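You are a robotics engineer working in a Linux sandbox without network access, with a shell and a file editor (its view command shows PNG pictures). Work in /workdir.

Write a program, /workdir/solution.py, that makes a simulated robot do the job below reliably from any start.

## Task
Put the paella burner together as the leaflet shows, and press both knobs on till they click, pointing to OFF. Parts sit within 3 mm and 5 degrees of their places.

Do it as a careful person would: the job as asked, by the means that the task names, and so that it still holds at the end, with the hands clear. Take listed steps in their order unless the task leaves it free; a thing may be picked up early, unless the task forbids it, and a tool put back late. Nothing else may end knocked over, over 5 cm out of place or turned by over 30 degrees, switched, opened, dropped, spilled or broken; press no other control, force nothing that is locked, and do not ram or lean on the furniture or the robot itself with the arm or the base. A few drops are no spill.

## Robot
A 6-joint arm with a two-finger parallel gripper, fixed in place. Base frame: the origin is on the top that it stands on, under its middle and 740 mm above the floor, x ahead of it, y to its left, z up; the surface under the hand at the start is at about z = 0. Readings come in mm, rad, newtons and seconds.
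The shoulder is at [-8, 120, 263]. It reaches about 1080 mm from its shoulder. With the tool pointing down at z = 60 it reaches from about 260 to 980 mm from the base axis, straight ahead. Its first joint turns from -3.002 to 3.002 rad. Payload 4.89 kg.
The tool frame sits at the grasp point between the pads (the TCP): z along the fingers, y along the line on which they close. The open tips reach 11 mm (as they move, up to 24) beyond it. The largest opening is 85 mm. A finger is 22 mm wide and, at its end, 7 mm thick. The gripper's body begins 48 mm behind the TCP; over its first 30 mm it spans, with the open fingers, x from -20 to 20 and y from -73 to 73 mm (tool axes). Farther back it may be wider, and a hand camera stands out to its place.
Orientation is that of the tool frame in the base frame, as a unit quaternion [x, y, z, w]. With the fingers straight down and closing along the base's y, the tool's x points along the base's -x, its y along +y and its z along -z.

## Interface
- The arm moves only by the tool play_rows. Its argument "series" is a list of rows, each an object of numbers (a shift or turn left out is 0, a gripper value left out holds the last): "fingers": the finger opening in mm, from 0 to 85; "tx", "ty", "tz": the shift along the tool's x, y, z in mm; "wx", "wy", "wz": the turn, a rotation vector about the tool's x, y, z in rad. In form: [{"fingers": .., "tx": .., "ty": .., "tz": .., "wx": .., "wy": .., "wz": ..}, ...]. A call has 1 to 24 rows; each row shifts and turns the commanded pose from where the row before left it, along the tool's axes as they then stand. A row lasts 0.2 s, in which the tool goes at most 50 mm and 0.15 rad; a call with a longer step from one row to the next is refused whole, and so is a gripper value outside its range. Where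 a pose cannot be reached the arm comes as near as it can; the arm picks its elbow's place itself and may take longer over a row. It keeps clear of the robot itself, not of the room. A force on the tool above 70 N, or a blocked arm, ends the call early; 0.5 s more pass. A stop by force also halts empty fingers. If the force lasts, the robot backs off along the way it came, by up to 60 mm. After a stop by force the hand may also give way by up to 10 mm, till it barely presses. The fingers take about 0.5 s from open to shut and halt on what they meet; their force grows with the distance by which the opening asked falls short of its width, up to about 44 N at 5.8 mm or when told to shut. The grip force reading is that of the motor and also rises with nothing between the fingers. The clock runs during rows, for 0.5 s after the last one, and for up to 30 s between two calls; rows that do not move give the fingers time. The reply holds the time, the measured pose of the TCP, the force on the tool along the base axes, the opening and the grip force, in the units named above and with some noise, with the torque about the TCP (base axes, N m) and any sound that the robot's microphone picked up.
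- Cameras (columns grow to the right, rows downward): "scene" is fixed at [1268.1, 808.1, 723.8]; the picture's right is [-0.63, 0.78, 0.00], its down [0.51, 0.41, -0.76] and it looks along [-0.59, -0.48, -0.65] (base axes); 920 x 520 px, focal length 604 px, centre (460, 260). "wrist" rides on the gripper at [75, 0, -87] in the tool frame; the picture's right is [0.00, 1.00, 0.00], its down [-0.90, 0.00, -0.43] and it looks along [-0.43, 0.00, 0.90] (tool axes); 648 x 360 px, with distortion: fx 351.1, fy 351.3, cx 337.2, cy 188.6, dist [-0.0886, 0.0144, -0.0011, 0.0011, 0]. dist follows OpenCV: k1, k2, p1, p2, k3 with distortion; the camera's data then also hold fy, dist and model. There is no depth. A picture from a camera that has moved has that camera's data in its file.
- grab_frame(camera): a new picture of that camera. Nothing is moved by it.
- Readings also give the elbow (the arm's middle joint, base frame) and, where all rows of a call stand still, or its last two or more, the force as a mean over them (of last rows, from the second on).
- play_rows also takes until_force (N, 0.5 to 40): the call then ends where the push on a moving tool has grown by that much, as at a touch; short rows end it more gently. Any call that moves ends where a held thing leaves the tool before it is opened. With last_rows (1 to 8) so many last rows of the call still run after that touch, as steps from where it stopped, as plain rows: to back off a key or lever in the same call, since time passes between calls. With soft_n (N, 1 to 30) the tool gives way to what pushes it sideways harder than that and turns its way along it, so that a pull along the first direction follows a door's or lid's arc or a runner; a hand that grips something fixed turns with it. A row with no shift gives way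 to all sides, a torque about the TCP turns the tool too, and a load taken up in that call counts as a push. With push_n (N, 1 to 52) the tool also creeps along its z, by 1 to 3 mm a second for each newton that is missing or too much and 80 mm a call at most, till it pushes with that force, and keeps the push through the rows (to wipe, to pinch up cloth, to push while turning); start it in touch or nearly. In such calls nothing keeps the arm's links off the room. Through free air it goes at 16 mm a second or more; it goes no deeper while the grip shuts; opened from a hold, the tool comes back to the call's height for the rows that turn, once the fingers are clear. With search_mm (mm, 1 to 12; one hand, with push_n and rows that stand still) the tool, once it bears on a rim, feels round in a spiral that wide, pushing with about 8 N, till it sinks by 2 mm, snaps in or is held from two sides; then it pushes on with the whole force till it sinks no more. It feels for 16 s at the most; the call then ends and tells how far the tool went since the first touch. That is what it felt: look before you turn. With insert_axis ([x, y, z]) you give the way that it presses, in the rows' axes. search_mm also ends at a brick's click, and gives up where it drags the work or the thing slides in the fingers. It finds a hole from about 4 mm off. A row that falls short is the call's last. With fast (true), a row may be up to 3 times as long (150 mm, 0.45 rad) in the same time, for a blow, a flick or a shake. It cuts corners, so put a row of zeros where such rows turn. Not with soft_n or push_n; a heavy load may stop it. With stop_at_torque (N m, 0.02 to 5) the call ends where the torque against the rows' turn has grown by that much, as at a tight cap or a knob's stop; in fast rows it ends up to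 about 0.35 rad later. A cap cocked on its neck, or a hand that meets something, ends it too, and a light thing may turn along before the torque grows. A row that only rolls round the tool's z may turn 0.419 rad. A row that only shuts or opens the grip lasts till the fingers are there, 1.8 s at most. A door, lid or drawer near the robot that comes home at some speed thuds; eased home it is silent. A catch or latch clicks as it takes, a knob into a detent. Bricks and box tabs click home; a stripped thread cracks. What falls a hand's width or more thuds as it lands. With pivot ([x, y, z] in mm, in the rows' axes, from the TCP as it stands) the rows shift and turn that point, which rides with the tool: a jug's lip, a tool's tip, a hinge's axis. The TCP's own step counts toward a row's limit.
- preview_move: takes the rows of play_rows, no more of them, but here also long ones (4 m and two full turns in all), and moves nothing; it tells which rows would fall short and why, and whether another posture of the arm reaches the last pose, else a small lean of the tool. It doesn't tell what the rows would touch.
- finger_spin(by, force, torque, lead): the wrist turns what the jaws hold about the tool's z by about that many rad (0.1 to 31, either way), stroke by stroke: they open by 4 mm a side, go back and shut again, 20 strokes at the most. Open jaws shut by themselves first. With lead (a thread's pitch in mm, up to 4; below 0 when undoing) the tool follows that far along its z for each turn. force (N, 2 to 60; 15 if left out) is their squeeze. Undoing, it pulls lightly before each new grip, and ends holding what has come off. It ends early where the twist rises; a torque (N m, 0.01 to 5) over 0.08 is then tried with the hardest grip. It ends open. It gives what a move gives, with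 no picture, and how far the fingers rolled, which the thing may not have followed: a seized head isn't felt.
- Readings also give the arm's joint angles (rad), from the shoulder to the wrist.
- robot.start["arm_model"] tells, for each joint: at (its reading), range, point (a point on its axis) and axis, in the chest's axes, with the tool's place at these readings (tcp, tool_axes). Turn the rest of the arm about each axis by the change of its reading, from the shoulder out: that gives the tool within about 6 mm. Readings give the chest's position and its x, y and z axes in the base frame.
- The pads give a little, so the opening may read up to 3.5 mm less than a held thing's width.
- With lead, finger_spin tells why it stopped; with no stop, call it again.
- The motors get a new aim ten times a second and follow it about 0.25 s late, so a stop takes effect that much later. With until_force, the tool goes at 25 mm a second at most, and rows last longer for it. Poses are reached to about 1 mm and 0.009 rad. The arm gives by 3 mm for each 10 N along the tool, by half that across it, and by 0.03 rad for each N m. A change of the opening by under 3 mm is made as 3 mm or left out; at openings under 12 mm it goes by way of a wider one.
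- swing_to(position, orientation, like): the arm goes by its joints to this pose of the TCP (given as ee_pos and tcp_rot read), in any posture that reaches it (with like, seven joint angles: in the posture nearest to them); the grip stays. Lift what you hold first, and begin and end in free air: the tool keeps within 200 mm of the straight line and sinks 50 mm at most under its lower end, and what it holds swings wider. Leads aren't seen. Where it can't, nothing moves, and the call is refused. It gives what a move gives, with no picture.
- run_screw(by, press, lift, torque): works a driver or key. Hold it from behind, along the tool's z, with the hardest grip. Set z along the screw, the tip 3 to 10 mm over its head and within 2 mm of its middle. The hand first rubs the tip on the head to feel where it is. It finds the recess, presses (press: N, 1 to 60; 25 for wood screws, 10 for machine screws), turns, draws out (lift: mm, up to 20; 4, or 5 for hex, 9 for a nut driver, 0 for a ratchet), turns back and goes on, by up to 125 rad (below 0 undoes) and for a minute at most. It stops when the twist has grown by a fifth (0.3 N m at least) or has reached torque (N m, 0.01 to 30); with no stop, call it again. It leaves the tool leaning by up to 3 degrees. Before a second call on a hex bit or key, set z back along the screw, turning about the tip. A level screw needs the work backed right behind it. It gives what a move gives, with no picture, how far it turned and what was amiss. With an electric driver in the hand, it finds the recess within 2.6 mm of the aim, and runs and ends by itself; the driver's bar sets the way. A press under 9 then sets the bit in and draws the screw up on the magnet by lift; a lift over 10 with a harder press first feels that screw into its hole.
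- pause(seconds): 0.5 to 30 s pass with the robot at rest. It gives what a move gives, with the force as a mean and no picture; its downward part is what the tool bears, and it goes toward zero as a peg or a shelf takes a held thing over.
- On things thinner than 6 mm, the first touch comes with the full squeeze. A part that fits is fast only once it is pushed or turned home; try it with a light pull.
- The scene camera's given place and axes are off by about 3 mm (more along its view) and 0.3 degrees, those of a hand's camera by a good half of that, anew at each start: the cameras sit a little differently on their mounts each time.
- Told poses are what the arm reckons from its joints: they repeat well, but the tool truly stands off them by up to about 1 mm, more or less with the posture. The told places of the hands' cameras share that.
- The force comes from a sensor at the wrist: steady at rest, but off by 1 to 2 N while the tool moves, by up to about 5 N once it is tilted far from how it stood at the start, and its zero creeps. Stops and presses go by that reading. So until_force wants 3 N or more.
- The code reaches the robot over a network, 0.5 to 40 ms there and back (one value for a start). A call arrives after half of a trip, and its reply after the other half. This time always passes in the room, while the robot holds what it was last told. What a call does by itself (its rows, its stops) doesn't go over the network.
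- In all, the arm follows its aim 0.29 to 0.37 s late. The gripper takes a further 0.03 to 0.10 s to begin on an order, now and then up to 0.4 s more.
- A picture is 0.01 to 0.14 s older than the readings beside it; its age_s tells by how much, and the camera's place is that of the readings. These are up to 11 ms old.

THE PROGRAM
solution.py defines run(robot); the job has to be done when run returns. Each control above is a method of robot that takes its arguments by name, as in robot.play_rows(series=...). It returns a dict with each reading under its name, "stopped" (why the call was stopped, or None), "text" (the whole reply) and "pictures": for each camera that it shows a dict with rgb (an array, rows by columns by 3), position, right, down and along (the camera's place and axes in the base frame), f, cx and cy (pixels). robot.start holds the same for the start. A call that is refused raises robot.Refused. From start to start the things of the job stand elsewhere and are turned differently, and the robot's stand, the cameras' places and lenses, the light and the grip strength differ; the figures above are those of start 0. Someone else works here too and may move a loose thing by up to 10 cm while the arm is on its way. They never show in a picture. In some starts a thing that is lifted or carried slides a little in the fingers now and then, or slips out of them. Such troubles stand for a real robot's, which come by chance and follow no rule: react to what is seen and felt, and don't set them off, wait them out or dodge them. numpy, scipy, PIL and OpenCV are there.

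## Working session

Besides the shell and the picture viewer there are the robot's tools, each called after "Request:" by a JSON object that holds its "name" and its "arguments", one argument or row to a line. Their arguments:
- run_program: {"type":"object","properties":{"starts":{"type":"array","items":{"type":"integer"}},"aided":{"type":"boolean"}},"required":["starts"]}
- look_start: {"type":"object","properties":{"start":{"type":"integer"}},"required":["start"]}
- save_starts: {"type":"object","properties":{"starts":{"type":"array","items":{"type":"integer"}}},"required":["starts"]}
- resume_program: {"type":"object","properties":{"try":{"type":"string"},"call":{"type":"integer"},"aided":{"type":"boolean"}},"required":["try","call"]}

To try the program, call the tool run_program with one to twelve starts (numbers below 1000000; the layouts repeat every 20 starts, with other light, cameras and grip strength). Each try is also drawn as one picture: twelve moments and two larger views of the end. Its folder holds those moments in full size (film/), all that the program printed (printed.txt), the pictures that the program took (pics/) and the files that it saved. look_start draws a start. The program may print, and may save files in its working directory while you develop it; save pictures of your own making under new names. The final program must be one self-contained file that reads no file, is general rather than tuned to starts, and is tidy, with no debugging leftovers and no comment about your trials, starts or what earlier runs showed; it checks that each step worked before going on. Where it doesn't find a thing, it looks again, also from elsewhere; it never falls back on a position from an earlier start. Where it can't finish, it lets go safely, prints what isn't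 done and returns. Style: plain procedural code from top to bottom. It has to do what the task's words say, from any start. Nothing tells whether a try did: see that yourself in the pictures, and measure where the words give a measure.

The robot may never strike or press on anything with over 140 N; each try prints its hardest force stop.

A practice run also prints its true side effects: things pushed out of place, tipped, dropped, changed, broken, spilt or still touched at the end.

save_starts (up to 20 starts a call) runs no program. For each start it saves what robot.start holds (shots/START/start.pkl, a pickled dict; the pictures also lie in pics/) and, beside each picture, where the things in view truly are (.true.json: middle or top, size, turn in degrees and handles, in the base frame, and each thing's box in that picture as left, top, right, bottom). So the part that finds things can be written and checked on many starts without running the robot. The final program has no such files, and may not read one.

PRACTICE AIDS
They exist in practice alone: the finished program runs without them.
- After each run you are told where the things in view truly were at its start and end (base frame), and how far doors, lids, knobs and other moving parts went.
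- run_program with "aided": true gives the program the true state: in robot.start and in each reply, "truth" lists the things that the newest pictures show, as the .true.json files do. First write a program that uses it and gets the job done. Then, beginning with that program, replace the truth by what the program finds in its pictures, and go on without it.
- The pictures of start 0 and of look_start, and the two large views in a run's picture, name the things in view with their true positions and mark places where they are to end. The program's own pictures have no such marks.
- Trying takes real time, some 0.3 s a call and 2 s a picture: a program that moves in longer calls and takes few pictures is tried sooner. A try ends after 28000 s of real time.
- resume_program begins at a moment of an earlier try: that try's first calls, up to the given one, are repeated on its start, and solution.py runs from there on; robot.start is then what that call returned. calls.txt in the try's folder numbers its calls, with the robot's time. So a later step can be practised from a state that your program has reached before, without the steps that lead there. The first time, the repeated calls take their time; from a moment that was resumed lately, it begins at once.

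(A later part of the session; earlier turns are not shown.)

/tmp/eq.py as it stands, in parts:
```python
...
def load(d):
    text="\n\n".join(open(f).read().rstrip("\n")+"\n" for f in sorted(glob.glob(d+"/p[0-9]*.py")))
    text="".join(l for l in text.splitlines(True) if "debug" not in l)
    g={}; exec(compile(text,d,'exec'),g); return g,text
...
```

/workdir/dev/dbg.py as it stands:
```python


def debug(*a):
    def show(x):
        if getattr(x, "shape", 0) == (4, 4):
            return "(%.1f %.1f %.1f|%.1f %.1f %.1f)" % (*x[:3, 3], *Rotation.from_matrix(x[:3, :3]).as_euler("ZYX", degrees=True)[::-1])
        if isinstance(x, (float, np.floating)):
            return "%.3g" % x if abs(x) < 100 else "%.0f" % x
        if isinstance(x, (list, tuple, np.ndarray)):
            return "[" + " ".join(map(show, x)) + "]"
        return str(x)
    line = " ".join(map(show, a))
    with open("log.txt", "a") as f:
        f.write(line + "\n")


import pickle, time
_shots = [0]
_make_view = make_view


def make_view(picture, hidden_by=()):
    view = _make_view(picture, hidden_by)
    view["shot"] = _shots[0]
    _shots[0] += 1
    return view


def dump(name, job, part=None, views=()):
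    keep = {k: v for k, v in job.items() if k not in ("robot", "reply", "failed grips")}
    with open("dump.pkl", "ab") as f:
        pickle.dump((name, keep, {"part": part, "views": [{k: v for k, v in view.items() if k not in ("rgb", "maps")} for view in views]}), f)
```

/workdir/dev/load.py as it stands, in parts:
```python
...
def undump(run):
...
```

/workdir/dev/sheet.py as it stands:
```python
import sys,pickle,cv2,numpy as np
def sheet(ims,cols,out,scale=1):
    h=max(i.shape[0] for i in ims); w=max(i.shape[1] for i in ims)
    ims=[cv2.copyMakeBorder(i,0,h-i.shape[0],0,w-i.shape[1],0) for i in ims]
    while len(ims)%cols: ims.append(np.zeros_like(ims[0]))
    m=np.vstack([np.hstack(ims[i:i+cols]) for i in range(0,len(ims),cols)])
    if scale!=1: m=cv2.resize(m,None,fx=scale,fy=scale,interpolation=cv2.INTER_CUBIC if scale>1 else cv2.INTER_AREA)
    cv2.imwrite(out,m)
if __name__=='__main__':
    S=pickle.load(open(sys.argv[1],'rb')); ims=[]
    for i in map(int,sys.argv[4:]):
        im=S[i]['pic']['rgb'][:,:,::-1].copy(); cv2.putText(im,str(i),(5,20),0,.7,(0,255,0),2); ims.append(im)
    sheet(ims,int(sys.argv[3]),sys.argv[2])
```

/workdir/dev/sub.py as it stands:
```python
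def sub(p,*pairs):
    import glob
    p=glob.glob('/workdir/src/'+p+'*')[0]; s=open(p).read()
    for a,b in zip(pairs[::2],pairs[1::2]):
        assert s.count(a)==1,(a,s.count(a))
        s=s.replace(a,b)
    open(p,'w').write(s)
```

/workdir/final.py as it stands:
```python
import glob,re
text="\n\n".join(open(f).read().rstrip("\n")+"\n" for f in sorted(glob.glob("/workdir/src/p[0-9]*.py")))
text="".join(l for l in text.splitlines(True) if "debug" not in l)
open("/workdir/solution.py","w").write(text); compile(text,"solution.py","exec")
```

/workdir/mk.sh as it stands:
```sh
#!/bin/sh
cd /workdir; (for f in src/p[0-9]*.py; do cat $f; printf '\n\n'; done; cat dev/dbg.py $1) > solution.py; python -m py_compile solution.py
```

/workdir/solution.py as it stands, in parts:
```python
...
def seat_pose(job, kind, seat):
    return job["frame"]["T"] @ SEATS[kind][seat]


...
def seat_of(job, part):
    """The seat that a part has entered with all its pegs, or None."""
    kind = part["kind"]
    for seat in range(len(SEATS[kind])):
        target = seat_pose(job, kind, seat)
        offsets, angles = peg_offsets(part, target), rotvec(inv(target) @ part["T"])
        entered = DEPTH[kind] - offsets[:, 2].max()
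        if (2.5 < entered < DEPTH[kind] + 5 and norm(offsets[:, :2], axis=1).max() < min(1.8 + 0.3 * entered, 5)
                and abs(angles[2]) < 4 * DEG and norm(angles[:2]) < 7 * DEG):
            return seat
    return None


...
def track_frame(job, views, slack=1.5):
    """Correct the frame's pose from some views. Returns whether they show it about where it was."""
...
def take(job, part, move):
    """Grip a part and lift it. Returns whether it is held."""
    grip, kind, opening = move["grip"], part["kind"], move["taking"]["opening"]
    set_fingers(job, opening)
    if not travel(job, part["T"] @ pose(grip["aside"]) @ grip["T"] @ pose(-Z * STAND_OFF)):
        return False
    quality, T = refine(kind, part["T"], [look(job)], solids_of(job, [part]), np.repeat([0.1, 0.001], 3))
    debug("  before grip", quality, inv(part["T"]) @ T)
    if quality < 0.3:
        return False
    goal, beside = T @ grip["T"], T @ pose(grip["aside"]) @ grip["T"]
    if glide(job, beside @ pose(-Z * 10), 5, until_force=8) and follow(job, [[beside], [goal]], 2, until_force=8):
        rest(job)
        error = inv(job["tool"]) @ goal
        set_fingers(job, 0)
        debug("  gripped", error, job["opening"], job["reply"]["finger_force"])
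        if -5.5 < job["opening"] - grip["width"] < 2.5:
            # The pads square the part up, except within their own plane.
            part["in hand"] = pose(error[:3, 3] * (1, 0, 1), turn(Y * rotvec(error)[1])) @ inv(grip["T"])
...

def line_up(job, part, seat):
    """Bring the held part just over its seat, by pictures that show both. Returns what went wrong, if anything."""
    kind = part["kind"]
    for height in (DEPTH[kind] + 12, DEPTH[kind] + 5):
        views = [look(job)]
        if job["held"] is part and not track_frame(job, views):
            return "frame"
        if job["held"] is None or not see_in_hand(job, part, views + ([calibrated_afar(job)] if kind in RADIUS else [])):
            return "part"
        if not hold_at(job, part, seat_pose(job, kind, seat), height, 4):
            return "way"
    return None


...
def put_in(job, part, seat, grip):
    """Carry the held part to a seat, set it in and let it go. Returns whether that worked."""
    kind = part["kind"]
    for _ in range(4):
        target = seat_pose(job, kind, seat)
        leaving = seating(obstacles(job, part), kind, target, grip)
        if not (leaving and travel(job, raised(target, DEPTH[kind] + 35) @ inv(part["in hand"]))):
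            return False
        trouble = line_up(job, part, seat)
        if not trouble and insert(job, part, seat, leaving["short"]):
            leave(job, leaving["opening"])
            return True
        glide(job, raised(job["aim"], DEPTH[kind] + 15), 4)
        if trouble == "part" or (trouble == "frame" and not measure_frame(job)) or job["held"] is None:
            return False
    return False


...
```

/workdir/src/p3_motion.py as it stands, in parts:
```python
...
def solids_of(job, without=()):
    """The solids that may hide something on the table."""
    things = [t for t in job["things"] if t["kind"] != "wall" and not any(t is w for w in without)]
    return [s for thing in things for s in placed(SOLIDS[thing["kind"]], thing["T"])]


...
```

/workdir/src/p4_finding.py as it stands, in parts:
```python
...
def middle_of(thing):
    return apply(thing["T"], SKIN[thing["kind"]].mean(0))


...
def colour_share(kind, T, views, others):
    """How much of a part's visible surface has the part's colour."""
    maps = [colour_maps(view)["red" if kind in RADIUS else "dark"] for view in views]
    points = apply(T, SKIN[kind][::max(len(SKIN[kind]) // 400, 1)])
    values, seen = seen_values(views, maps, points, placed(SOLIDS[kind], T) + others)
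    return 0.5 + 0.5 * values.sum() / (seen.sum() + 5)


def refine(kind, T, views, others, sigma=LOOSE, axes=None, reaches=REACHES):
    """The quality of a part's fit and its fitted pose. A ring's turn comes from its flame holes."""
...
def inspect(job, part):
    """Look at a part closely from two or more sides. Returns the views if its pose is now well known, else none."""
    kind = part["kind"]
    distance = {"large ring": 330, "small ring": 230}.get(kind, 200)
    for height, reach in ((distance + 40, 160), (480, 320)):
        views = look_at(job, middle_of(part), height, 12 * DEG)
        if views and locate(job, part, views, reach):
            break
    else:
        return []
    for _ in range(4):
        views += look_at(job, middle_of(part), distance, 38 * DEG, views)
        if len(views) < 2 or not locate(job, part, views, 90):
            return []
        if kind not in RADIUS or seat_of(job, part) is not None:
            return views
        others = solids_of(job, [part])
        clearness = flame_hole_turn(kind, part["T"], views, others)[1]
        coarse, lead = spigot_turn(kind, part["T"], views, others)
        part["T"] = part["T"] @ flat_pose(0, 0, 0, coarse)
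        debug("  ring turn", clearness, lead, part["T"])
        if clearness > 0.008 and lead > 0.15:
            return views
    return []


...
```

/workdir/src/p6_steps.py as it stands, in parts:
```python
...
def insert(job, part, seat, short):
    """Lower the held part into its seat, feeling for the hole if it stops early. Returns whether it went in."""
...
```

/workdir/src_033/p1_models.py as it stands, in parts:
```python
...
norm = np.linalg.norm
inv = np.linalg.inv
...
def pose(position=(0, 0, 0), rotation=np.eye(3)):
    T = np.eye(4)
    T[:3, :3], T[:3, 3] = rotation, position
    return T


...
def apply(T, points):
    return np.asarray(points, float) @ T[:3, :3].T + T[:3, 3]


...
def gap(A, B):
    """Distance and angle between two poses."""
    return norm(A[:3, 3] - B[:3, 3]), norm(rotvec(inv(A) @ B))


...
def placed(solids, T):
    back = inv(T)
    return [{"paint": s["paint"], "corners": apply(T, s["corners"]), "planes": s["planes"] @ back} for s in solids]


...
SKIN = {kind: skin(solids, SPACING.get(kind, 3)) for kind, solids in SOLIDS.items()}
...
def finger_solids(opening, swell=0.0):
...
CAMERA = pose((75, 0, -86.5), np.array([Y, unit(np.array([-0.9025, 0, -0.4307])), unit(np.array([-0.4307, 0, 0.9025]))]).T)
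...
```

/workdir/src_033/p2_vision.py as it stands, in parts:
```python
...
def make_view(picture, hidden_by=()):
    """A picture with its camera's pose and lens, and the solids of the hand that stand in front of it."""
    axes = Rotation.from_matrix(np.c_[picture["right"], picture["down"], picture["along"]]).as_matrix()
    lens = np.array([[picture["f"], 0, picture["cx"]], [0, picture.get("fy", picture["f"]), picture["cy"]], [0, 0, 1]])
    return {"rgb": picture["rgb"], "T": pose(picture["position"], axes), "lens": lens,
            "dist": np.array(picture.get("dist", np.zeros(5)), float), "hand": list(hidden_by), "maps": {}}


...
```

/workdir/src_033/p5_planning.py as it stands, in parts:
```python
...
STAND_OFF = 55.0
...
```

```bash
cd /workdir; cat dev/pt.py; cat src/p2*.py
```

```text
"""pt.py RUN t0 t1 [cols scale cam]: sheet of the pictures taken between two robot times"""
import sys,glob,cv2
sys.path.insert(0,'/workdir/dev')
from sheet import sheet
run=glob.glob(f'/workdir/runs/{sys.argv[1]}')[0]
calls=[(int(l.split()[0]),float(l.split()[1])) for l in open(run+'/calls.txt') if 'grab_frame' in l]
pics=[p for p in sorted(glob.glob(run+'/pics/*.png'),key=lambda f:int(f.split('/')[-1].split('_')[0])) if not p.split('/')[-1].startswith('000_')]
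ims=[]
for (n,t),f in zip(calls,pics):
    if float(sys.argv[2])<=t<=float(sys.argv[3]) and (sys.argv[6] if len(sys.argv)>6 else 'wrist') in f:
        im=cv2.imread(f); im=(255*(im/255.)**.8).astype('uint8'); cv2.putText(im,'%s %.0fs'%(f.split('/')[-1][:4],t),(5,20),0,.7,(0,255,0),2); ims.append(im)
sheet(ims[:16],int(sys.argv[4]) if len(sys.argv)>4 else 3,'/tmp/a.png',float(sys.argv[5]) if len(sys.argv)>5 else .8)
print(len(ims))
# ---------------------------------------------------------------- pictures

PAINTS = {"table": (180, 130, 70), "black": (40, 35, 35), "white": (200, 200, 200), "brass": (160, 110, 0),
          "red": (150, 35, 30), "wood": (150, 105, 55), "hole": (40, 35, 35), "dull": (np.nan,) * 3, "hand": (np.nan,) * 3}


def make_view(picture, hidden_by=()):
    """A picture with its camera's pose and lens, and the solids of the hand that stand in front of it."""
    axes = Rotation.from_matrix(np.c_[picture["right"], picture["down"], picture["along"]]).as_matrix()
    lens = np.array([[picture["f"], 0, picture["cx"]], [0, picture.get("fy", picture["f"]), picture["cy"]], [0, 0, 1]])
    return {"rgb": picture["rgb"], "T": pose(picture["position"], axes), "lens": lens,
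            "dist": np.array(picture.get("dist", np.zeros(5)), float), "hand": list(hidden_by), "maps": {}}


def project(view, points):
    p = apply(inv(view["T"]), points)
    x, y = np.clip(np.moveaxis(p[..., :2] / np.maximum(p[..., 2:], 1), -1, 0), -1.6, 1.6)
    k1, k2, p1, p2, k3 = view["dist"]
    r = x * x + y * y
    scale = 1 + r * (k1 + r * (k2 + r * k3))
    bent = np.stack([x * scale + 2 * p1 * x * y + p2 * (r + 2 * x * x), y * scale + p1 * (r + 2 * y * y) + 2 * p2 * x * y], -1)
    return np.where(p[..., 2:] > 1, bent * np.diag(view["lens"])[:2] + view["lens"][:2, 2], -1e3)


def rays(view, pixels):
    flat = cv2.undistortPoints(pixels.reshape(-1, 1, 2), view["lens"], view["dist"])[:, 0]
    return unit(np.c_[flat, np.ones(len(flat))] @ view["T"][:3, :3].T)


def in_picture(view, pixels, margin=4):
    return ((pixels > margin) & (pixels < np.array(view["rgb"].shape[1::-1]) - 1 - margin)).all(-1)


def sample(image, pixels, method=cv2.INTER_LINEAR):
    return cv2.remap(image, pixels.astype(np.float32), None, method)


def first_hit(solids, origin, directions):
    """For each ray, the number of the first solid that it meets (-1 for none) and how far that is."""
    far, which = np.full(len(directions), np.inf), np.full(len(directions), -1)
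    for k, s in enumerate(solids):
        middle = s["corners"].mean(0)
        near = np.flatnonzero(norm(middle - origin) ** 2 - (directions @ (middle - origin)) ** 2
                              < ((s["corners"] - middle) ** 2).sum(1).max())
        if len(near):
            slope = directions[near] @ s["planes"][:, :3].T + 1e-12
            t = -(s["planes"] @ np.r_[origin, 1]) / slope
            front, back = np.where(slope < 0, t, 0).max(1), np.where(slope > 0, t, np.inf).min(1)
            hit = (front < back) & (front < far[near])
            far[near[hit]], which[near[hit]] = front[hit], k
    return which, far


def in_sight(view, points, solids, slack=1.0):
    offset = points - view["T"][:3, 3]
    far = first_hit(solids + view["hand"], view["T"][:3, 3], unit(offset))[1]
    return (far > norm(offset, axis=1) - slack) & in_picture(view, project(view, points))


def uncovered(view, solids):
    """A picture that is 1 where neither the hand nor one of the solids is seen."""
    mask = np.ones(view["rgb"].shape[:2], np.float32)
    for s in list(solids) + view["hand"]:
        corners = s["corners"]
        points = np.vstack([a + np.linspace(0, 1, 9)[:, None, None] * (corners - a) for a in corners[::1 + len(corners) // 9]])
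        local = apply(inv(view["T"]), points.reshape(-1, 3))
        ahead = (np.abs(local[:, :2]) < 1.55 * local[:, 2:]).all(1)
        if ahead.sum() > 2:
            pixels = project(view, points.reshape(-1, 3)[ahead])
            cv2.fillConvexPoly(mask, cv2.convexHull(pixels.round().astype(np.int32)), 0)
    return cv2.erode(mask, np.ones((3, 3)))


def ramp(value, low, high):
    return np.clip((value - low) / (high - low), 0, 1)


def colour_maps(view):
    """How much each pixel looks like each material (-1 to 1), judged against the wood in the same picture."""
    if not view["maps"]:
        rgb = cv2.GaussianBlur(view["rgb"].astype(np.float32), (0, 0), 0.7)
        level = np.log(rgb + 8)
        redness, warmth, light = level[..., 0] - level[..., 1], level[..., 0] - level[..., 2], rgb[..., 0]
        wood = (warmth > 0.5) & (redness > 0.1) & (redness < 0.5) & (light > 50)
        usual = [np.median(m[wood]) for m in (redness, warmth, light)] if wood.sum() > 2000 else (0.28, 0.82, 140)
        redness, warmth = redness - usual[0], warmth - usual[1]
        span = 2 * int(np.clip(22 * view["lens"][0, 0] / view["T"][2, 3], 7, 70)) + 1
        ground = cv2.morphologyEx(light, cv2.MORPH_CLOSE, np.ones((span, span)))
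        shade = light / np.clip(ground, 0.6 * usual[2], 1.25 * usual[2])
        grey, lit = ramp(warmth, -0.25, -0.42), ramp(light / usual[2], 0.4, 0.6)
        red = ramp(redness, 0.25, 0.5) * ramp(light, 20, 40)
        maps = {"red": red, "white": grey * lit, "brass": ramp(warmth, 0.5, 1.1) * lit * (1 - red),
                "wood": (1 - grey) * ramp(np.abs(redness), 0.25, 0.15) * ramp(light / usual[2], 0.3, 0.45),
                "dark": ramp(shade - 0.2 * grey, 0.68, 0.48) * (1 - red),
                "edge": ramp(np.hypot(*np.gradient(cv2.GaussianBlur(level[..., 0], (0, 0), 1))), 0.015, 0.06),
                "dim": ramp(light / np.maximum(cv2.medianBlur(view["rgb"][..., 0].copy(), 151), 1), 1.0, 0.7)}
        view["maps"] = {name: (2 * m - 1).astype(np.float32) for name, m in maps.items()}
    return view["maps"]


# ---------------------------------------------------------------- coarse search

def marks(material, weight, points):
    """Template entries: the material is expected at these points, or not if the weight is negative."""
    return [(material, weight / len(points), p) for p in np.array(points, float)]


def grid(xs, ys, zs):
    return np.array([(x, y, z) for x in xs for y in ys for z in zs], float)


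def search(views, templates, area, cell, yaws, known=(), count=1, apart=30):
    """The best (score, template number, pose) of templates that stand somewhere in an area of the table."""
    reach = int(max(norm(p[:2]) for template in templates for _, _, p in template) / cell) + 2
    low = np.min(area, 0)[:2]
    nx, ny = ((np.max(area, 0)[:2] - low) / cell).astype(int) + 1
    xs, ys = low[0] + cell * np.arange(-reach, nx + reach), low[1] + cell * np.arange(-reach, ny + reach)
    floor = np.stack(np.meshgrid(xs, ys, 0.0), -1)[:, :, 0]
    masks = [uncovered(view, [s for s in known if s["paint"] not in ("wood", "hole")]) for view in views]
    layers = {}
    for material, z in {(m, 6 * round(p[2] / 6)) for template in templates for m, _, p in template}:
        total, weight = 0, 0
        for view, mask in zip(views, masks):
            pixels = project(view, floor + z * Z)
            total, weight = total + sample(colour_maps(view)[material] * mask, pixels), weight + sample(mask, pixels)
        layers[material, z] = cv2.GaussianBlur(total / np.maximum(weight, 1), (0, 0), 0.6)
    inside = cv2.fillConvexPoly(np.zeros((ny, nx), np.uint8), cv2.convexHull(((area[:, :2] - low) / cell).astype(np.int32)), 1)
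    found = []
    for number, template in enumerate(templates):
        best, best_yaw = np.full((ny, nx), -9, np.float32), np.zeros((ny, nx))
        for yaw in yaws:
            score = np.zeros((ny, nx), np.float32)
            shifts = np.round(np.array([p for _, _, p in template]) @ turn(Z * yaw).T / cell).astype(int) + reach
            for (material, weight, p), (i, j, _) in zip(template, shifts):
                cv2.scaleAdd(layers[material, 6 * round(p[2] / 6)][j:j + ny, i:i + nx], weight, score, score)
            best_yaw[score > best] = yaw
            best = np.maximum(best, score)
        best[inside == 0] = -9
        for _ in range(count):
            j, i = np.unravel_index(best.argmax(), best.shape)
            found.append((float(best[j, i]), number, flat_pose(low[0] + cell * i, low[1] + cell * j, 0, best_yaw[j, i])))
            cv2.circle(best, (int(i), int(j)), int(apart / cell), -9, -1)
    return sorted(found, key=lambda f: -f[0])


def every(degrees, span=360):
    return np.arange(0, span, degrees) * DEG


def around(point, reach):
    return circle(reach, 12) + (*point[:2], 0)


def border(x, y, z, step):
    """Points along a rectangle with half sides x and y."""
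    return np.vstack([grid(np.arange(-x, x + 1, step), (-y, y), [z]), grid((-x, x), np.arange(-y, y + 1, step), [z])])


# ---------------------------------------------------------------- fitting a model to edges

def outline(solids, others, view, step):
    """Points of the solids' contours that should show as edges, with their colour channel and polarity."""
    to_camera, points, along, owner = inv(view["T"]), [], [], []
    for k, s in enumerate(solids):
        local = apply(to_camera, s["corners"])
        if s["paint"] in ("dull", "wood") or local[:, 2].min() < 30:
            continue
        flat = local[:, :2] / local[:, 2:] * view["lens"][0, 0]
        a = cv2.convexHull(flat.astype(np.float32), returnPoints=False)[:, 0]
        b = np.roll(a, -1)
        ends = np.r_[0, np.cumsum(norm(flat[b] - flat[a], axis=1))]
        stations = np.arange(step / 2, ends[-1], step)
        j = np.searchsorted(ends, stations) - 1
        edge = s["corners"][b[j]] - s["corners"][a[j]]
        points.append(s["corners"][a[j]] + edge * ((stations - ends[j]) / np.diff(ends)[j])[:, None])
        along.append(unit(edge))
        owner.append(np.full(len(j), k))
    if not points:
        return None
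    points, along, owner = map(np.concatenate, (points, along, owner))
    pixels = project(view, points)
    keep = in_picture(view, pixels)
    if keep.sum() < 5:
        return None
    points, along, owner, pixels = points[keep], along[keep], owner[keep], pixels[keep]
    normal = unit(project(view, points + 0.1 * along) - pixels)[:, ::-1] * (1, -1)
    scene = solids + others + view["hand"]
    colours = np.array([PAINTS[s["paint"]] for s in scene] + [PAINTS["table"]], float)
    probes = np.vstack([pixels + shift * normal for shift in (-2, -0.3, 0.5, 2.5)])
    deep, inner, outer, far = first_hit(scene, view["T"][:3, 3], rays(view, probes))[0].reshape(4, -1)
    contrast = np.nan_to_num(colours[outer] - colours[owner])
    channel = np.abs(contrast).argmax(1)
    contrast = contrast[np.arange(len(owner)), channel]
    keep = ((inner == owner) & (colours[deep] == colours[owner]).all(1) & (colours[far] == colours[outer]).all(1)
            & (np.abs(contrast) > 65))
    return [a[keep] for a in (points, pixels, normal, channel, np.sign(contrast))] if keep.sum() >= 5 else None


def edge_offsets(view, pixels, normal, channel, sign, reach):
    """How far along each normal the picture's edge lies, and whether there is one."""
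    steps = np.arange(-reach - 1.5, reach + 1.51, 0.5)
    line, rgb = pixels[:, None] + steps[:, None] * normal[:, None], view["rgb"].astype(np.float32)
    profile = sum(sample(rgb, line + side * normal[:, None, ::-1] * (1, -1), cv2.INTER_CUBIC) for side in (-1, 0, 1)) / 3
    rows = np.arange(len(pixels))
    slope = gaussian_filter1d(profile[rows, :, channel], 1.3, axis=1, order=1, mode="nearest") * 2 * sign[:, None]
    j = (slope * np.exp(-0.5 * (steps / (reach + 1)) ** 2))[:, 3:-3].argmax(1) + 3
    j = j + (slope[rows, j + 1] > slope[rows, j]) - (slope[rows, j - 1] > slope[rows, j])
    before, peak, after = slope[rows, j - 1], slope[rows, j], slope[rows, j + 1]
    offset = steps[j] + 0.25 * (before - after) / np.minimum(before - 2 * peak + after, -1e-6)
    return offset, (peak > 5) & (peak >= before) & (peak >= after)


REACHES = (8, 6, 4, 3, 2, 1.5)
LOOSE = np.array([8, 8, 8, 0.15, 0.15, 0.15])
ON_TABLE = np.array([8, 8, 0.3, 0.001, 0.001, 0.15])


def fit(kind, T, views, others=(), sigma=LOOSE, axes=None, reaches=REACHES, free_camera=False):
    """Move a model until its contours lie on the edges in the views.

    sigma tells how far it may shift and turn about the given axes (its own by default); a free camera may move too.
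    Returns the pose, the share of the contour that is confirmed, and the camera's mounting error.
    """
    axes = T if axes is None else axes
    state = np.zeros(13)
    stiffness = 1 / np.r_[sigma, [3, 3, 8, 0.005, 0.005, 0.005] if free_camera else np.full(6, 1e-9), 0.3] ** 2
    result, mount, share = T, np.eye(4), 0.0
    for reach in reaches:
        solids, slopes, errors, expected = placed(SOLIDS[kind], result), [], [], 0
        for view in views:
            view = dict(view, T=view["T"] @ mount)
            contour = outline(solids, list(others), view, 2.5)
            if contour is None:
                continue
            points, pixels, normal, _, sign = contour
            offset, seen = edge_offsets(view, *contour[1:], reach)
            g = np.stack([((project(view, points + 0.05 * e) - pixels) * normal).sum(1) / 0.05 for e in (X, Y, Z)], 1)
            columns = [side * v @ A[:3, :3] for side, A in ((1, axes), (-1, view["T"]))
                       for v in (g, np.cross(points - A[:3, 3], g))]
            slopes.append(np.column_stack(columns + [sign])[seen])
            errors.append((state[12] * sign - offset)[seen])
            expected += len(points)
        if sum(map(len, errors)) < 15:
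            return T, 0.0, mount
        slopes, errors, step = np.vstack(slopes), np.concatenate(errors), np.zeros(13)
        for _ in range(6):
            weights = 1 / (1 + ((errors + slopes @ step) / (0.22 * reach)) ** 2)
            step = -np.linalg.solve(slopes.T @ (weights[:, None] * slopes) + np.diag(stiffness),
                                    slopes.T @ (weights * errors) + stiffness * state)
        share = float((np.abs(errors + slopes @ step) < 0.8).sum() / expected)
        state += step
        result = axes @ pose(state[:3], turn(state[3:6])) @ inv(axes) @ T
        mount = pose(state[6:9], turn(state[9:12]))
    return result, share, mount
```

```bash
cd /workdir; export OMP_NUM_THREADS=1; python dev/pt.py 034_start400 450 500 3 0.8; cp /tmp/a.png /tmp/b.png; python dev/pt.py 034_start404 364 386 2 0.8; cp /tmp/a.png /tmp/c1.png;  python dev/pt.py 034_start406 508 532 2 0.8; cp /tmp/a.png /tmp/c2.png; python dev/pt.py 034_start419 332 355 2 0.8; cp /tmp/a.png /tmp/c3.png; grep -h "before grip" -n runs/034_start404/log.txt runs/034_start406/log.txt runs/034_start419/log.txt
```

```text
8
3
3
3
24:  before grip 0.742 (-0.1 -0.1 0.0|0.1 0.0 0.1)
45:  before grip 0.664 (-0.1 0.0 0.1|-0.0 0.0 -0.1)
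67:  before grip 0.847 (-0.1 -0.0 0.2|-0.0 -0.0 -0.0)
80:  before grip 0.71 (0.1 -0.0 -0.0|-0.0 -0.0 0.0)
100:  before grip 0.239 (-0.1 0.0 0.1|-0.0 -0.0 0.0)
108:  before grip 0.82 (-0.0 0.1 0.2|-0.0 -0.1 0.0)
129:  before grip 0.643 (-0.1 0.1 -0.0|-0.0 0.0 0.0)
149:  before grip 0.825 (-0.0 0.1 0.0|-0.0 -0.0 -0.0)
176:  before grip 0.874 (-0.1 -0.0 0.0|0.0 -0.0 -0.0)
24:  before grip 0.73 (-0.2 0.1 -0.0|-0.0 -0.0 -0.0)
36:  before grip 0.67 (0.1 -0.0 -0.0|0.0 0.0 0.1)
58:  before grip 0.645 (0.1 -0.1 0.1|-0.0 0.0 -0.2)
80:  before grip 0.742 (0.0 0.0 0.2|-0.0 -0.1 0.0)
100:  before grip 0.701 (0.1 0.0 -0.0|0.0 0.0 0.0)
113:  before grip 0.805 (-0.0 0.2 0.1|-0.0 -0.0 0.1)
133:  before grip 0.224 (-0.2 0.1 0.1|-0.0 -0.0 0.0)
141:  before grip 0.441 (-0.1 0.1 0.2|-0.0 -0.0 0.0)
161:  before grip 0.863 (-0.0 -0.1 -0.0|0.0 0.0 -0.0)
189:  before grip 0.822 (-0.0 0.1 -0.0|-0.0 -0.0 0.0)
24:  before grip 0.602 (-0.2 0.0 0.1|-0.0 -0.0 -0.3)
36:  before grip 0.756 (0.0 0.1 0.1|-0.1 -0.0 0.1)
60:  before grip 0.616 (-0.1 -0.3 0.1|0.0 -0.0 -0.2)
81:  before grip 0.244 (0.0 0.0 0.1|-0.0 -0.0 0.0)
89:  before grip 0.514 (-0.0 0.0 0.2|-0.0 -0.1 0.0)
109:  before grip 0.642 (0.1 0.1 0.2|-0.0 -0.0 0.0)
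130:  before grip 0.686 (-0.0 -0.0 -0.0|0.0 -0.0 -0.0)
150:  before grip 0.831 (0.1 0.0 0.1|-0.0 0.0 0.0)
175:  before grip 0.771 (-0.1 -0.1 0.1|0.0 -0.0 0.0)
184:  before grip 0.711 (-0.1 -0.2 0.0|0.0 -0.0 -0.0)
```

View /tmp/b.png

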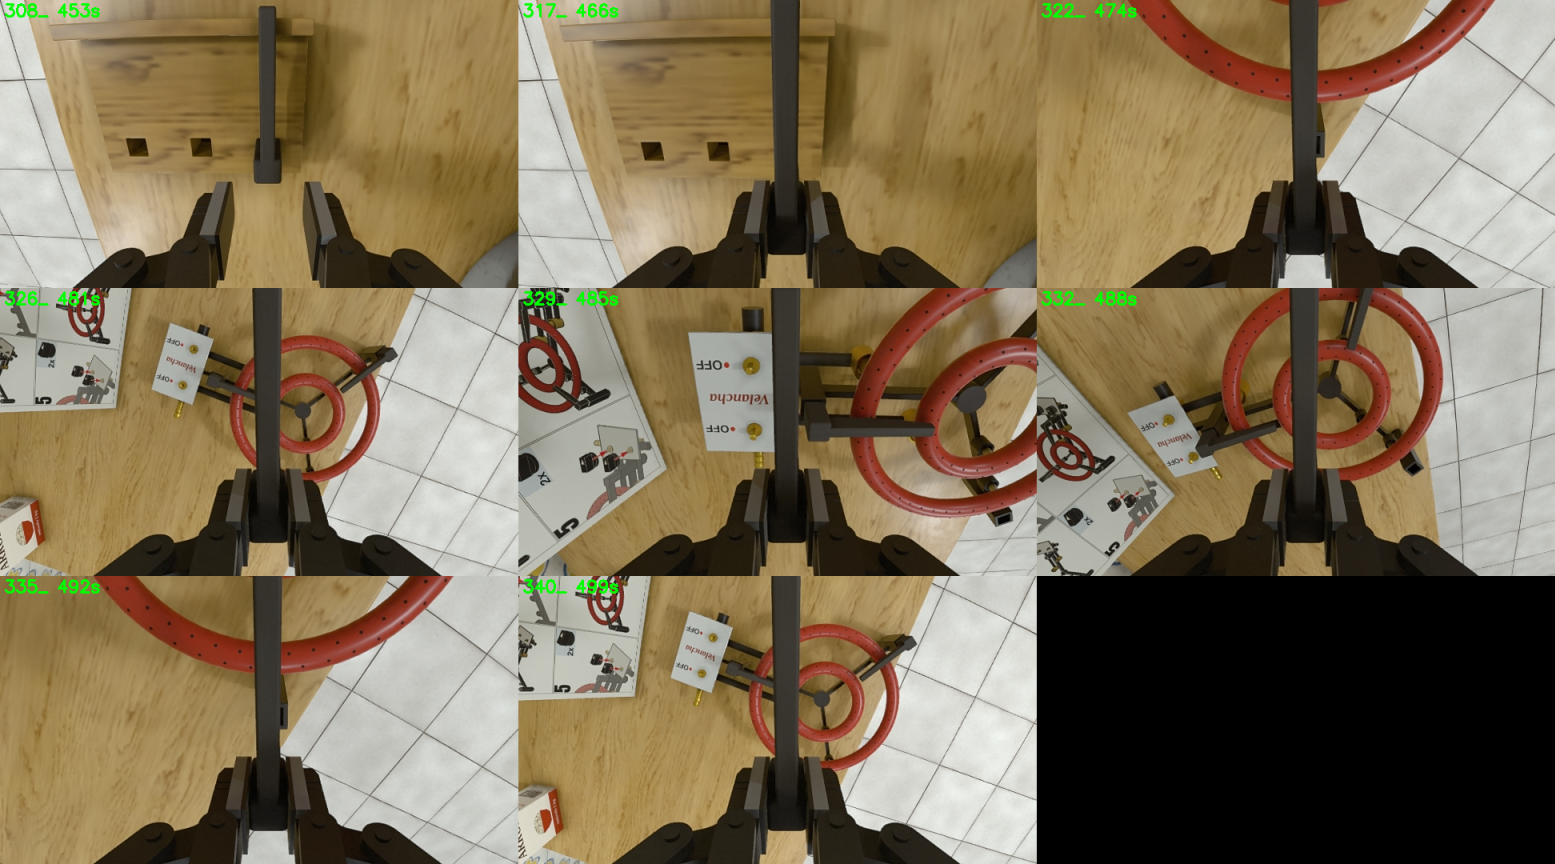

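View /tmp/c2.png

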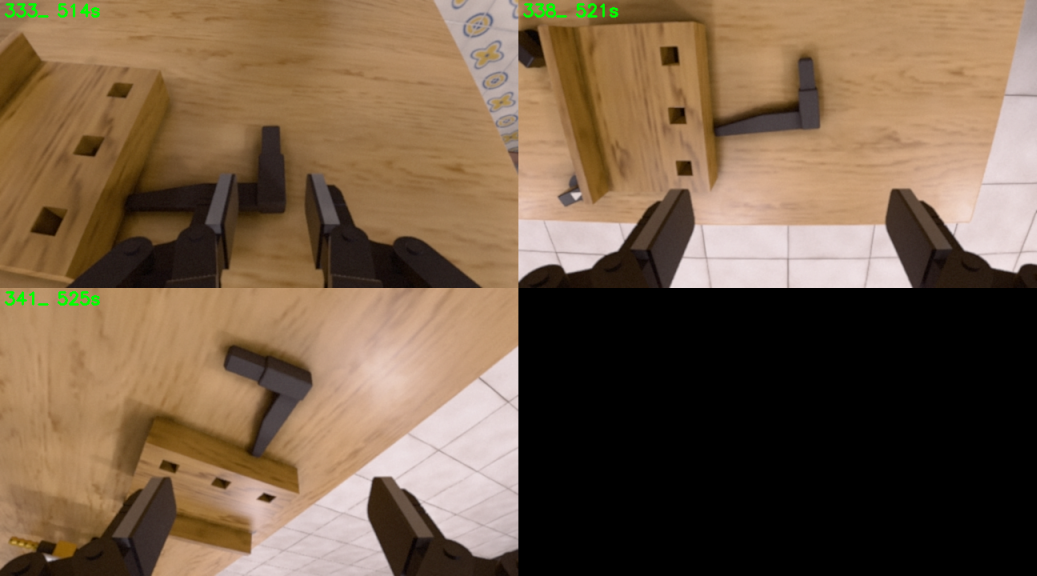

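```bash
cd /workdir; cat dev/load.py; cat dev/ih.py | head -50; head -5 runs/034_start406/calls.txt; ls runs/034_start406/pics | head -8; cat runs/034_start406/pics/333_wrist.json
```

```text
import glob, pickle, json, time
def dump(*a,**k): pass
def debug(*a): print(*[desc(x) if getattr(x,"shape",0)==(4,4) else (round(float(x),3) if isinstance(x,float) else x) for x in a])
for f in sorted(glob.glob('/workdir/src/p[0-9]*.py')): exec(compile(open(f).read(),f,'exec'))
from sheet import sheet
np.set_printoptions(precision=2,suppress=True,linewidth=170)
def truth(i): return json.load(open(f'/workdir/shots/{i%20}/pics/000_scene.true.json'))['things']
def desc(T): return f"({T[0,3]:.1f},{T[1,3]:.1f},{T[2,3]:.1f}) ypr {Rotation.from_matrix(T[:3,:3]).as_euler('ZYX',degrees=True).round(1)}"
def overlay(view,things,k=1,gam=.8):
    im=cv2.resize((255*(view['rgb'][:,:,::-1]/255.)**gam).astype(np.uint8),None,fx=k,fy=k,interpolation=cv2.INTER_CUBIC)
    for kind,T in things:
        for s in placed(SOLIDS[kind],T):
            if apply(inv(view['T']),s['corners'])[:,2].min()<20 or (s['paint']=='red' and False): continue
            px=(project(view,s['corners'])+.5)*k-.5
            if s['paint']=='red':
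                for u in px[[0,8]]: cv2.circle(im,tuple(u.round().astype(int)),1,(0,255,0),-1)
            else: cv2.polylines(im,[cv2.convexHull((px*8).round().astype(np.int32))],True,(0,255,0),1,cv2.LINE_AA,3)
    return im

def undump(run):
    run=glob.glob(f'/workdir/runs/{run}')[0]
    pics=sorted(glob.glob(run+'/pics/*.png'),key=lambda f:int(f.split('/')[-1].split('_')[0])); pics=[p for p in pics if not p.split('/')[-1].startswith('000_')]
    def fill(x):
        if isinstance(x,dict):
            if 'shot' in x and 'rgb' not in x: x['rgb']=cv2.imread(pics[x['shot']])[:,:,::-1].copy(); x['maps']={}
            elif 'kind' not in x: [fill(v) for v in x.values()]
        elif isinstance(x,list): [fill(v) for v in x]
    out=[]
    with open(run+'/dump.pkl','rb') as f:
        while True:
            try: out.append(pickle.load(f))
            except EOFError: break
    for o in out: fill(o[2])
    return out
import glob,sys
old={}
def dump(*a,**k): pass
for f in sorted(glob.glob('/workdir/src_032/p[0-9]*.py')): exec(compile(open(f).read(),f,'exec'),old)
exec(open('/workdir/dev/load.py').read())
last=[]
def debug(*a): last.append((a[1],a[2]))
old['debug']=debug; old['dump']=dump
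rows=[]
for run in sorted(glob.glob('/workdir/runs/'+sys.argv[1]+'*')):
    for n,job,x in undump(run.split('/')[-1]):
        if n!='hand' or x['part']['kind'] in RADIUS: continue
        part=x['part']; T0=part['T'].copy(); res=[]
        for f in (old['see_in_hand'],see_in_hand):
            part['T']=T0.copy(); last.clear(); ok=f(job,part,x['views'])
            res.append((last[-1][0],part['T'],last[-1][1]))
        d=apply(inv(res[0][1])@res[1][1],PEGS[part['kind']][0])-PEGS[part['kind']][0]
        rows.append((res[0][0],res[1][0],norm(d[:2]),res[0][2]>0,res[1][2]>0))
        if res[1][0]<res[0][0]-0.04 or res[1][0]<0.66 or norm(d[:2])>1: print(run[-8:],job['time'],part['kind'],'%.2f(%.2f) %.2f(%.2f)'%(res[0][0],res[0][2],res[1][0],res[1][2]),d.round(1),'%.1f'%(gap(res[0][1],res[1][1])[1]/DEG),flush=True)
rows=np.array(rows); print(len(rows),rows.mean(0),np.percentile(rows[:,:2],[1,5,25],axis=0).ravel())
1 0.0 s grab_frame
2 2.7 s play_rows
3 3.7 s pause
4 3.7 s grab_frame
5 9.6 s play_rows
000_scene.json
000_scene.png
000_wrist.json
000_wrist.png
001_scene.json
001_scene.png
004_wrist.json
004_wrist.png
{"position": [491.4, 70.9, 158.9], "right": [-0.0993, 0.9941, 0.0434], "down": [0.8186, 0.1064, -0.5645], "along": [-0.5658, -0.0206, -0.8244], "f": 351.1, "cx": 337.2, "cy": 188.6, "fy": 351.3, "dist": [-0.0886, 0.0144, -0.0011, 0.0011, 0], "model": "radial", "age_s": 0.024}
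```

```bash
cd /workdir; cat > dev/bg.py <<'EOF'
"""replay of the check before a grip"""
import sys,re
sys.path.insert(0,'/workdir/dev')
exec(open('/workdir/dev/load.py').read())
def parse(t):
    a=[float(x) for x in t.replace('|',' ').split()]
    return pose(a[:3],Rotation.from_euler('ZYX',a[:2:-1],degrees=True).as_matrix())
rows=[]
for run in sorted(sum((glob.glob('/workdir/runs/'+r+'*') for r in sys.argv[1:]),[])):
    D=undump(run.split('/')[-1]); L=open(run+'/log.txt').read().splitlines()
    calls=[l.split() for l in open(run+'/calls.txt')]
    pics={int(p.split('/')[-1].split('_')[0]):p for p in glob.glob(run+'/pics/*_wrist.png')}
    T=None
    for i,l in enumerate(L):
        if l.startswith('=='): t0=float(l.split('(')[0].split()[-1]); kind=l[3:].split('(')[0].rsplit(None,1)[0]
        if l.startswith('  locate') : T=parse(l[l.index('(')+1:l.rindex(')')])
        if l.startswith('  ring turn'): T=parse(l[l.index('(')+1:l.rindex(')')])
        if l.startswith('  move ['): opening=float(l.split()[5]); G=parse(re.findall(r'\((.*?)\)',l)[0])
        if l.startswith('  before grip'):
            q0=float(l.split()[2])
            job=min(D,key=lambda d:abs(d[1]['time']-t0-30))[1]
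            want=apply(G@pose(-Z*STAND_OFF),CAMERA[:3,3]); best=None
            for n,p in sorted(pics.items()):
                if n and t0<float(calls[n-1][1])<t0+60:
                    j=json.load(open(p[:-4]+'.json'))
                    if norm(j['position']-want)<7: best=(p,j); break
            if not best: print('no pic',run,t0); continue
            j=dict(best[1],rgb=cv2.imread(best[0])[:,:,::-1].copy())
            v=make_view(j); tool=v['T']@inv(CAMERA); v=make_view(j,placed(finger_solids(opening,1.2),tool)); v['T']=v['T']@job['mount']
            others=solids_of(job,[t for t in job['things'] if t['kind']==kind and (norm(middle_of(t)-apply(T,SKIN[kind].mean(0)))<30 or 'seat' not in t)])
            out=[]
            for s in ((0.1,0.001),(0.3,0.003),(1,0.01)):
                q,F=refine(kind,T,[v],others,np.repeat(s,3)); out+= [q,*gap(T,F)]
            cs=colour_share(kind,T,[v],others)
            rows.append([q0,*out,cs])
            if min(q0,out[0],out[3],out[6])<0.55: print(run[-12:],t0,kind,q0,np.array(out).round(2),round(cs,2),best[0].split('/')[-1],flush=True)
rows=np.array(rows); print(len(rows)); print(np.percentile(rows,[2,5,25,50,95],axis=0))
EOF
OMP_NUM_THREADS=1 python dev/bg.py 033 034 030
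```

```text
Traceback (most recent call last):
  File "/workdir/dev/bg.py", line 24, in <module>
    if n and t0<float(calls[n-1][1])<t0+60:
                      ~~~~~^^^^^
IndexError: list index out of range
```

```bash
cd /workdir; ls runs/034_start406/pics | tail -4; tail -3 runs/034_start406/calls.txt; ls -d runs/030*; d=$(ls -d runs/030* | head -1); ls $d/pics | tail -3; tail -2 $d/calls.txt
```

```text
491_wrist.json
491_wrist.png
494_wrist.json
494_wrist.png
451 733.4 s pause
452 733.4 s grab_frame
453 736.2 s play_rows
runs/030_start127
runs/030_start60
runs/030_start62
runs/030_start63
runs/030_start65
runs/030_start66
runs/030_start70
runs/030_start71
runs/030_start74
runs/030_start77
runs/030_start78
runs/030_start79
412_wrist.png
415_wrist.json
415_wrist.png
375 580.1 s grab_frame
376 583.1 s play_rows
```

```bash
cd /workdir; python - <<'EOF'
s=open('dev/bg.py').read()
s=s.replace('''    calls=[l.split() for l in open(run+'/calls.txt')]
    pics={int(p.split('/')[-1].split('_')[0]):p for p in glob.glob(run+'/pics/*_wrist.png')}
''','''    times=[float(l.split()[1]) for l in open(run+'/calls.txt') if 'grab_frame' in l]
    pics=[p for p in sorted(glob.glob(run+'/pics/*.png')) if not p.split('/')[-1].startswith('000_')]
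''').replace('''for n,p in sorted(pics.items()):
                if n and t0<float(calls[n-1][1])<t0+60:''','''for t,p in zip(times,pics):
                if 'wrist' in p and t0<t<t0+60:''')
open('dev/bg.py','w').write(s)
EOF
OMP_NUM_THREADS=1 python dev/bg.py 033 034 030
```

```text
/030_start60 245.0 large ring 0.0 [0.   0.   0.   0.   0.   0.   0.   1.73 0.01] 0.04 171_wrist.png
/030_start62 159.0 large ring 0.00232 [0.   0.01 0.   0.   0.08 0.   0.   0.67 0.  ] 0.16 131_wrist.png
/030_start63 61.0 small ring 0.564 [0.54 0.61 0.   0.65 0.93 0.   0.65 1.03 0.01] 0.75 070_wrist.png
/030_start63 230.0 support 0.299 [0.26 0.03 0.   0.26 0.13 0.   0.26 0.23 0.  ] 0.77 172_wrist.png
/030_start71 619.0 knob 0.528 [0.58 0.12 0.   0.8  0.54 0.   0.8  0.67 0.  ] 0.87 429_wrist.png
033_start301 270.0 support 0.0 [0. 0. 0. 0. 0. 0. 0. 0. 0.] 0.03 184_wrist.png
033_start301 344.0 support 0.353 [0.34 0.26 0.   0.79 0.78 0.   0.8  0.93 0.  ] 0.95 233_wrist.png
033_start301 800.0 support 0.533 [0.53 0.1  0.   0.57 0.25 0.   0.62 1.31 0.01] 0.74 536_wrist.png
033_start302 319.0 support 0.0 [0. 0. 0. 0. 0. 0. 0. 0. 0.] 0.02 218_wrist.png
033_start305 497.0 knob 0.496 [0.53 0.16 0.   0.85 0.59 0.   0.87 0.75 0.01] 0.86 369_wrist.png
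033_start311 403.0 support 0.638 [0.63 0.08 0.   0.6  0.12 0.   0.55 0.16 0.  ] 0.91 280_wrist.png
033_start313 210.0 large ring 0.0 [0. 0. 0. 0. 0. 0. 0. 0. 0.] 0.16 158_wrist.png
033_start314 529.0 knob 0.206 [0.2  0.1  0.   0.88 0.97 0.   0.89 1.07 0.  ] 0.82 384_wrist.png
033_start317 84.6 small ring 0.555 [0.55 0.18 0.   0.66 0.6  0.01 0.78 0.75 0.02] 0.87 079_wrist.png
033_start317 162.0 small ring 0.48 [0.51 0.51 0.   0.85 0.82 0.01 0.88 0.86 0.02] 0.83 117_wrist.png
033_start317 273.0 large ring 0.0 [0. 0. 0. 0. 0. 0. 0. 0. 0.] 0.12 189_wrist.png
033_start317 430.0 support 0.523 [0.53 0.13 0.   0.53 0.4  0.   0.76 2.26 0.  ] 0.89 295_wrist.png
033_start317 649.0 support 0.299 [0.29 0.14 0.   0.86 1.16 0.   0.87 1.39 0.01] 0.89 430_wrist.png
033_start317 732.0 support 0.519 [0.51 0.27 0.   0.57 0.48 0.   0.77 1.9  0.  ] 0.72 477_wrist.png
033_start318 587.0 knob 0.0 [0. 0. 0. 0. 0. 0. 0. 0. 0.] 0.01 394_wrist.png
034_start401 84.0 small ring 0.00285 [0.   0.02 0.   0.   0.12 0.   0.   0.79 0.  ] 0.2 079_wrist.png
034_start404 352.0 support 0.239 [0.25 0.2  0.   0.84 0.95 0.   0.84 1.01 0.01] 0.89 251_wrist.png
034_start406 495.0 support 0.224 [0.2  0.21 0.   0.83 0.81 0.   0.83 0.9  0.01] 0.96 333_wrist.png
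034_start406 514.0 support 0.441 [0.46 0.17 0.   0.79 0.61 0.   0.79 0.74 0.  ] 0.94 346_wrist.png
034_start408 622.0 knob 0.0 [0. 0. 0. 0. 0. 0. 0. 0. 0.] 0.01 424_wrist.png
034_start412 155.0 large ring 0.538 [0.54 0.61 0.   0.62 0.83 0.   0.63 0.92 0.01] 0.62 123_wrist.png
034_start412 229.0 support 0.545 [0.58 0.11 0.   0.72 0.45 0.   0.72 0.72 0.01] 0.96 172_wrist.png
034_start412 380.0 support 0.514 [0.48 0.25 0.   0.74 0.68 0.   0.75 0.78 0.  ] 0.95 267_wrist.png
034_start419 319.0 support 0.244 [0.24 0.13 0.   0.65 0.85 0.   0.64 0.94 0.  ] 0.92 220_wrist.png
034_start419 337.0 support 0.514 [0.51 0.24 0.   0.69 0.64 0.   0.69 0.74 0.  ] 0.93 234_wrist.png
334
[[0.   0.   0.01 0.   0.   0.02 0.   0.   0.1  0.   0.16]
 [0.47 0.47 0.03 0.   0.62 0.08 0.   0.63 0.15 0.   0.71]
 [0.67 0.67 0.09 0.   0.72 0.18 0.   0.72 0.3  0.   0.79]
 [0.75 0.74 0.15 0.   0.79 0.28 0.   0.79 0.45 0.   0.89]
 [0.9  0.9  0.36 0.   0.91 0.69 0.   0.91 0.91 0.01 0.96]]
```

```bash
cd /workdir; cp -r src src_034; cat > /tmp/ed.py <<'EOF'
exec(open('dev/sub.py').read())
sub('p6',
'''solids_of(job, [part]), np.repeat([0.1, 0.001], 3))''', '''solids_of(job, [part]), np.repeat([0.3, 0.003], 3))''',
'''    if quality < 0.3:
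        return False
    goal''', '''    if quality < 0.2:
        return False
    goal''',
'''def line_up(job, part, seat):
    """Bring the held part just over its seat, by pictures that show both. Returns what went wrong, if anything."""
''', '''def line_up(job, part, seat, frame_measured):
    """Bring the held part just over its seat, by pictures of both. Returns what went wrong, if anything.

    The part may hide the frame, which therefore need not show if it has just been measured.
    """
''',
'''        if job["held"] is part and not track_frame(job, views):
''', '''        if job["held"] is part and not track_frame(job, views) and not frame_measured:
''',
'''    kind = part["kind"]
    for _ in range(4):
        target = seat_pose(job, kind, seat)
''', '''    kind, trouble = part["kind"], None
    for _ in range(4):
        target = seat_pose(job, kind, seat)
''',
'''        trouble = line_up(job, part, seat)
''', '''        trouble = line_up(job, part, seat, frame_measured=trouble == "frame")
''')
EOF
python /tmp/ed.py; python final.py; awk 'length>128' solution.py; OMP_NUM_THREADS=1 python /tmp/eq.py; grep -n -A22 "^def put_in" solution.py; ./mk.sh
```

```text
TEMPLATES True
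GRIPS True
SOLIDS True
SKIN True
RESTS True
SEATS True
unused ['skin', 'SPACING', 'passes_part', 'run']
1559:def put_in(job, part, seat, grip):
1560-    """Carry the held part to a seat, set it in and let it go. Returns whether that worked."""
1561-    kind, trouble = part["kind"], None
1562-    for _ in range(4):
1563-        target = seat_pose(job, kind, seat)
1564-        leaving = seating(obstacles(job, part), kind, target, grip)
1565-        if not (leaving and travel(job, raised(target, DEPTH[kind] + 35) @ inv(part["in hand"]))):
1566-            return False
1567-        trouble = line_up(job, part, seat, frame_measured=trouble == "frame")
1568-        if not trouble and insert(job, part, seat, leaving["short"]):
1569-            leave(job, leaving["opening"])
1570-            return True
1571-        glide(job, raised(job["aim"], DEPTH[kind] + 15), 4)
1572-        if trouble == "part" or (trouble == "frame" and not measure_frame(job)) or job["held"] is None:
1573-            return False
1574-    return False
1575-
1576-
1577-def push_clear(job, part, start, end):
1578-    """Push a part that the hand cannot take where it lies a little way along the table."""
1579-    set_fingers(job, 0)
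1580-    if travel(job, start @ pose(-Z * STAND_OFF)):
1581-        if glide(job, start, 5, until_force=8):
```

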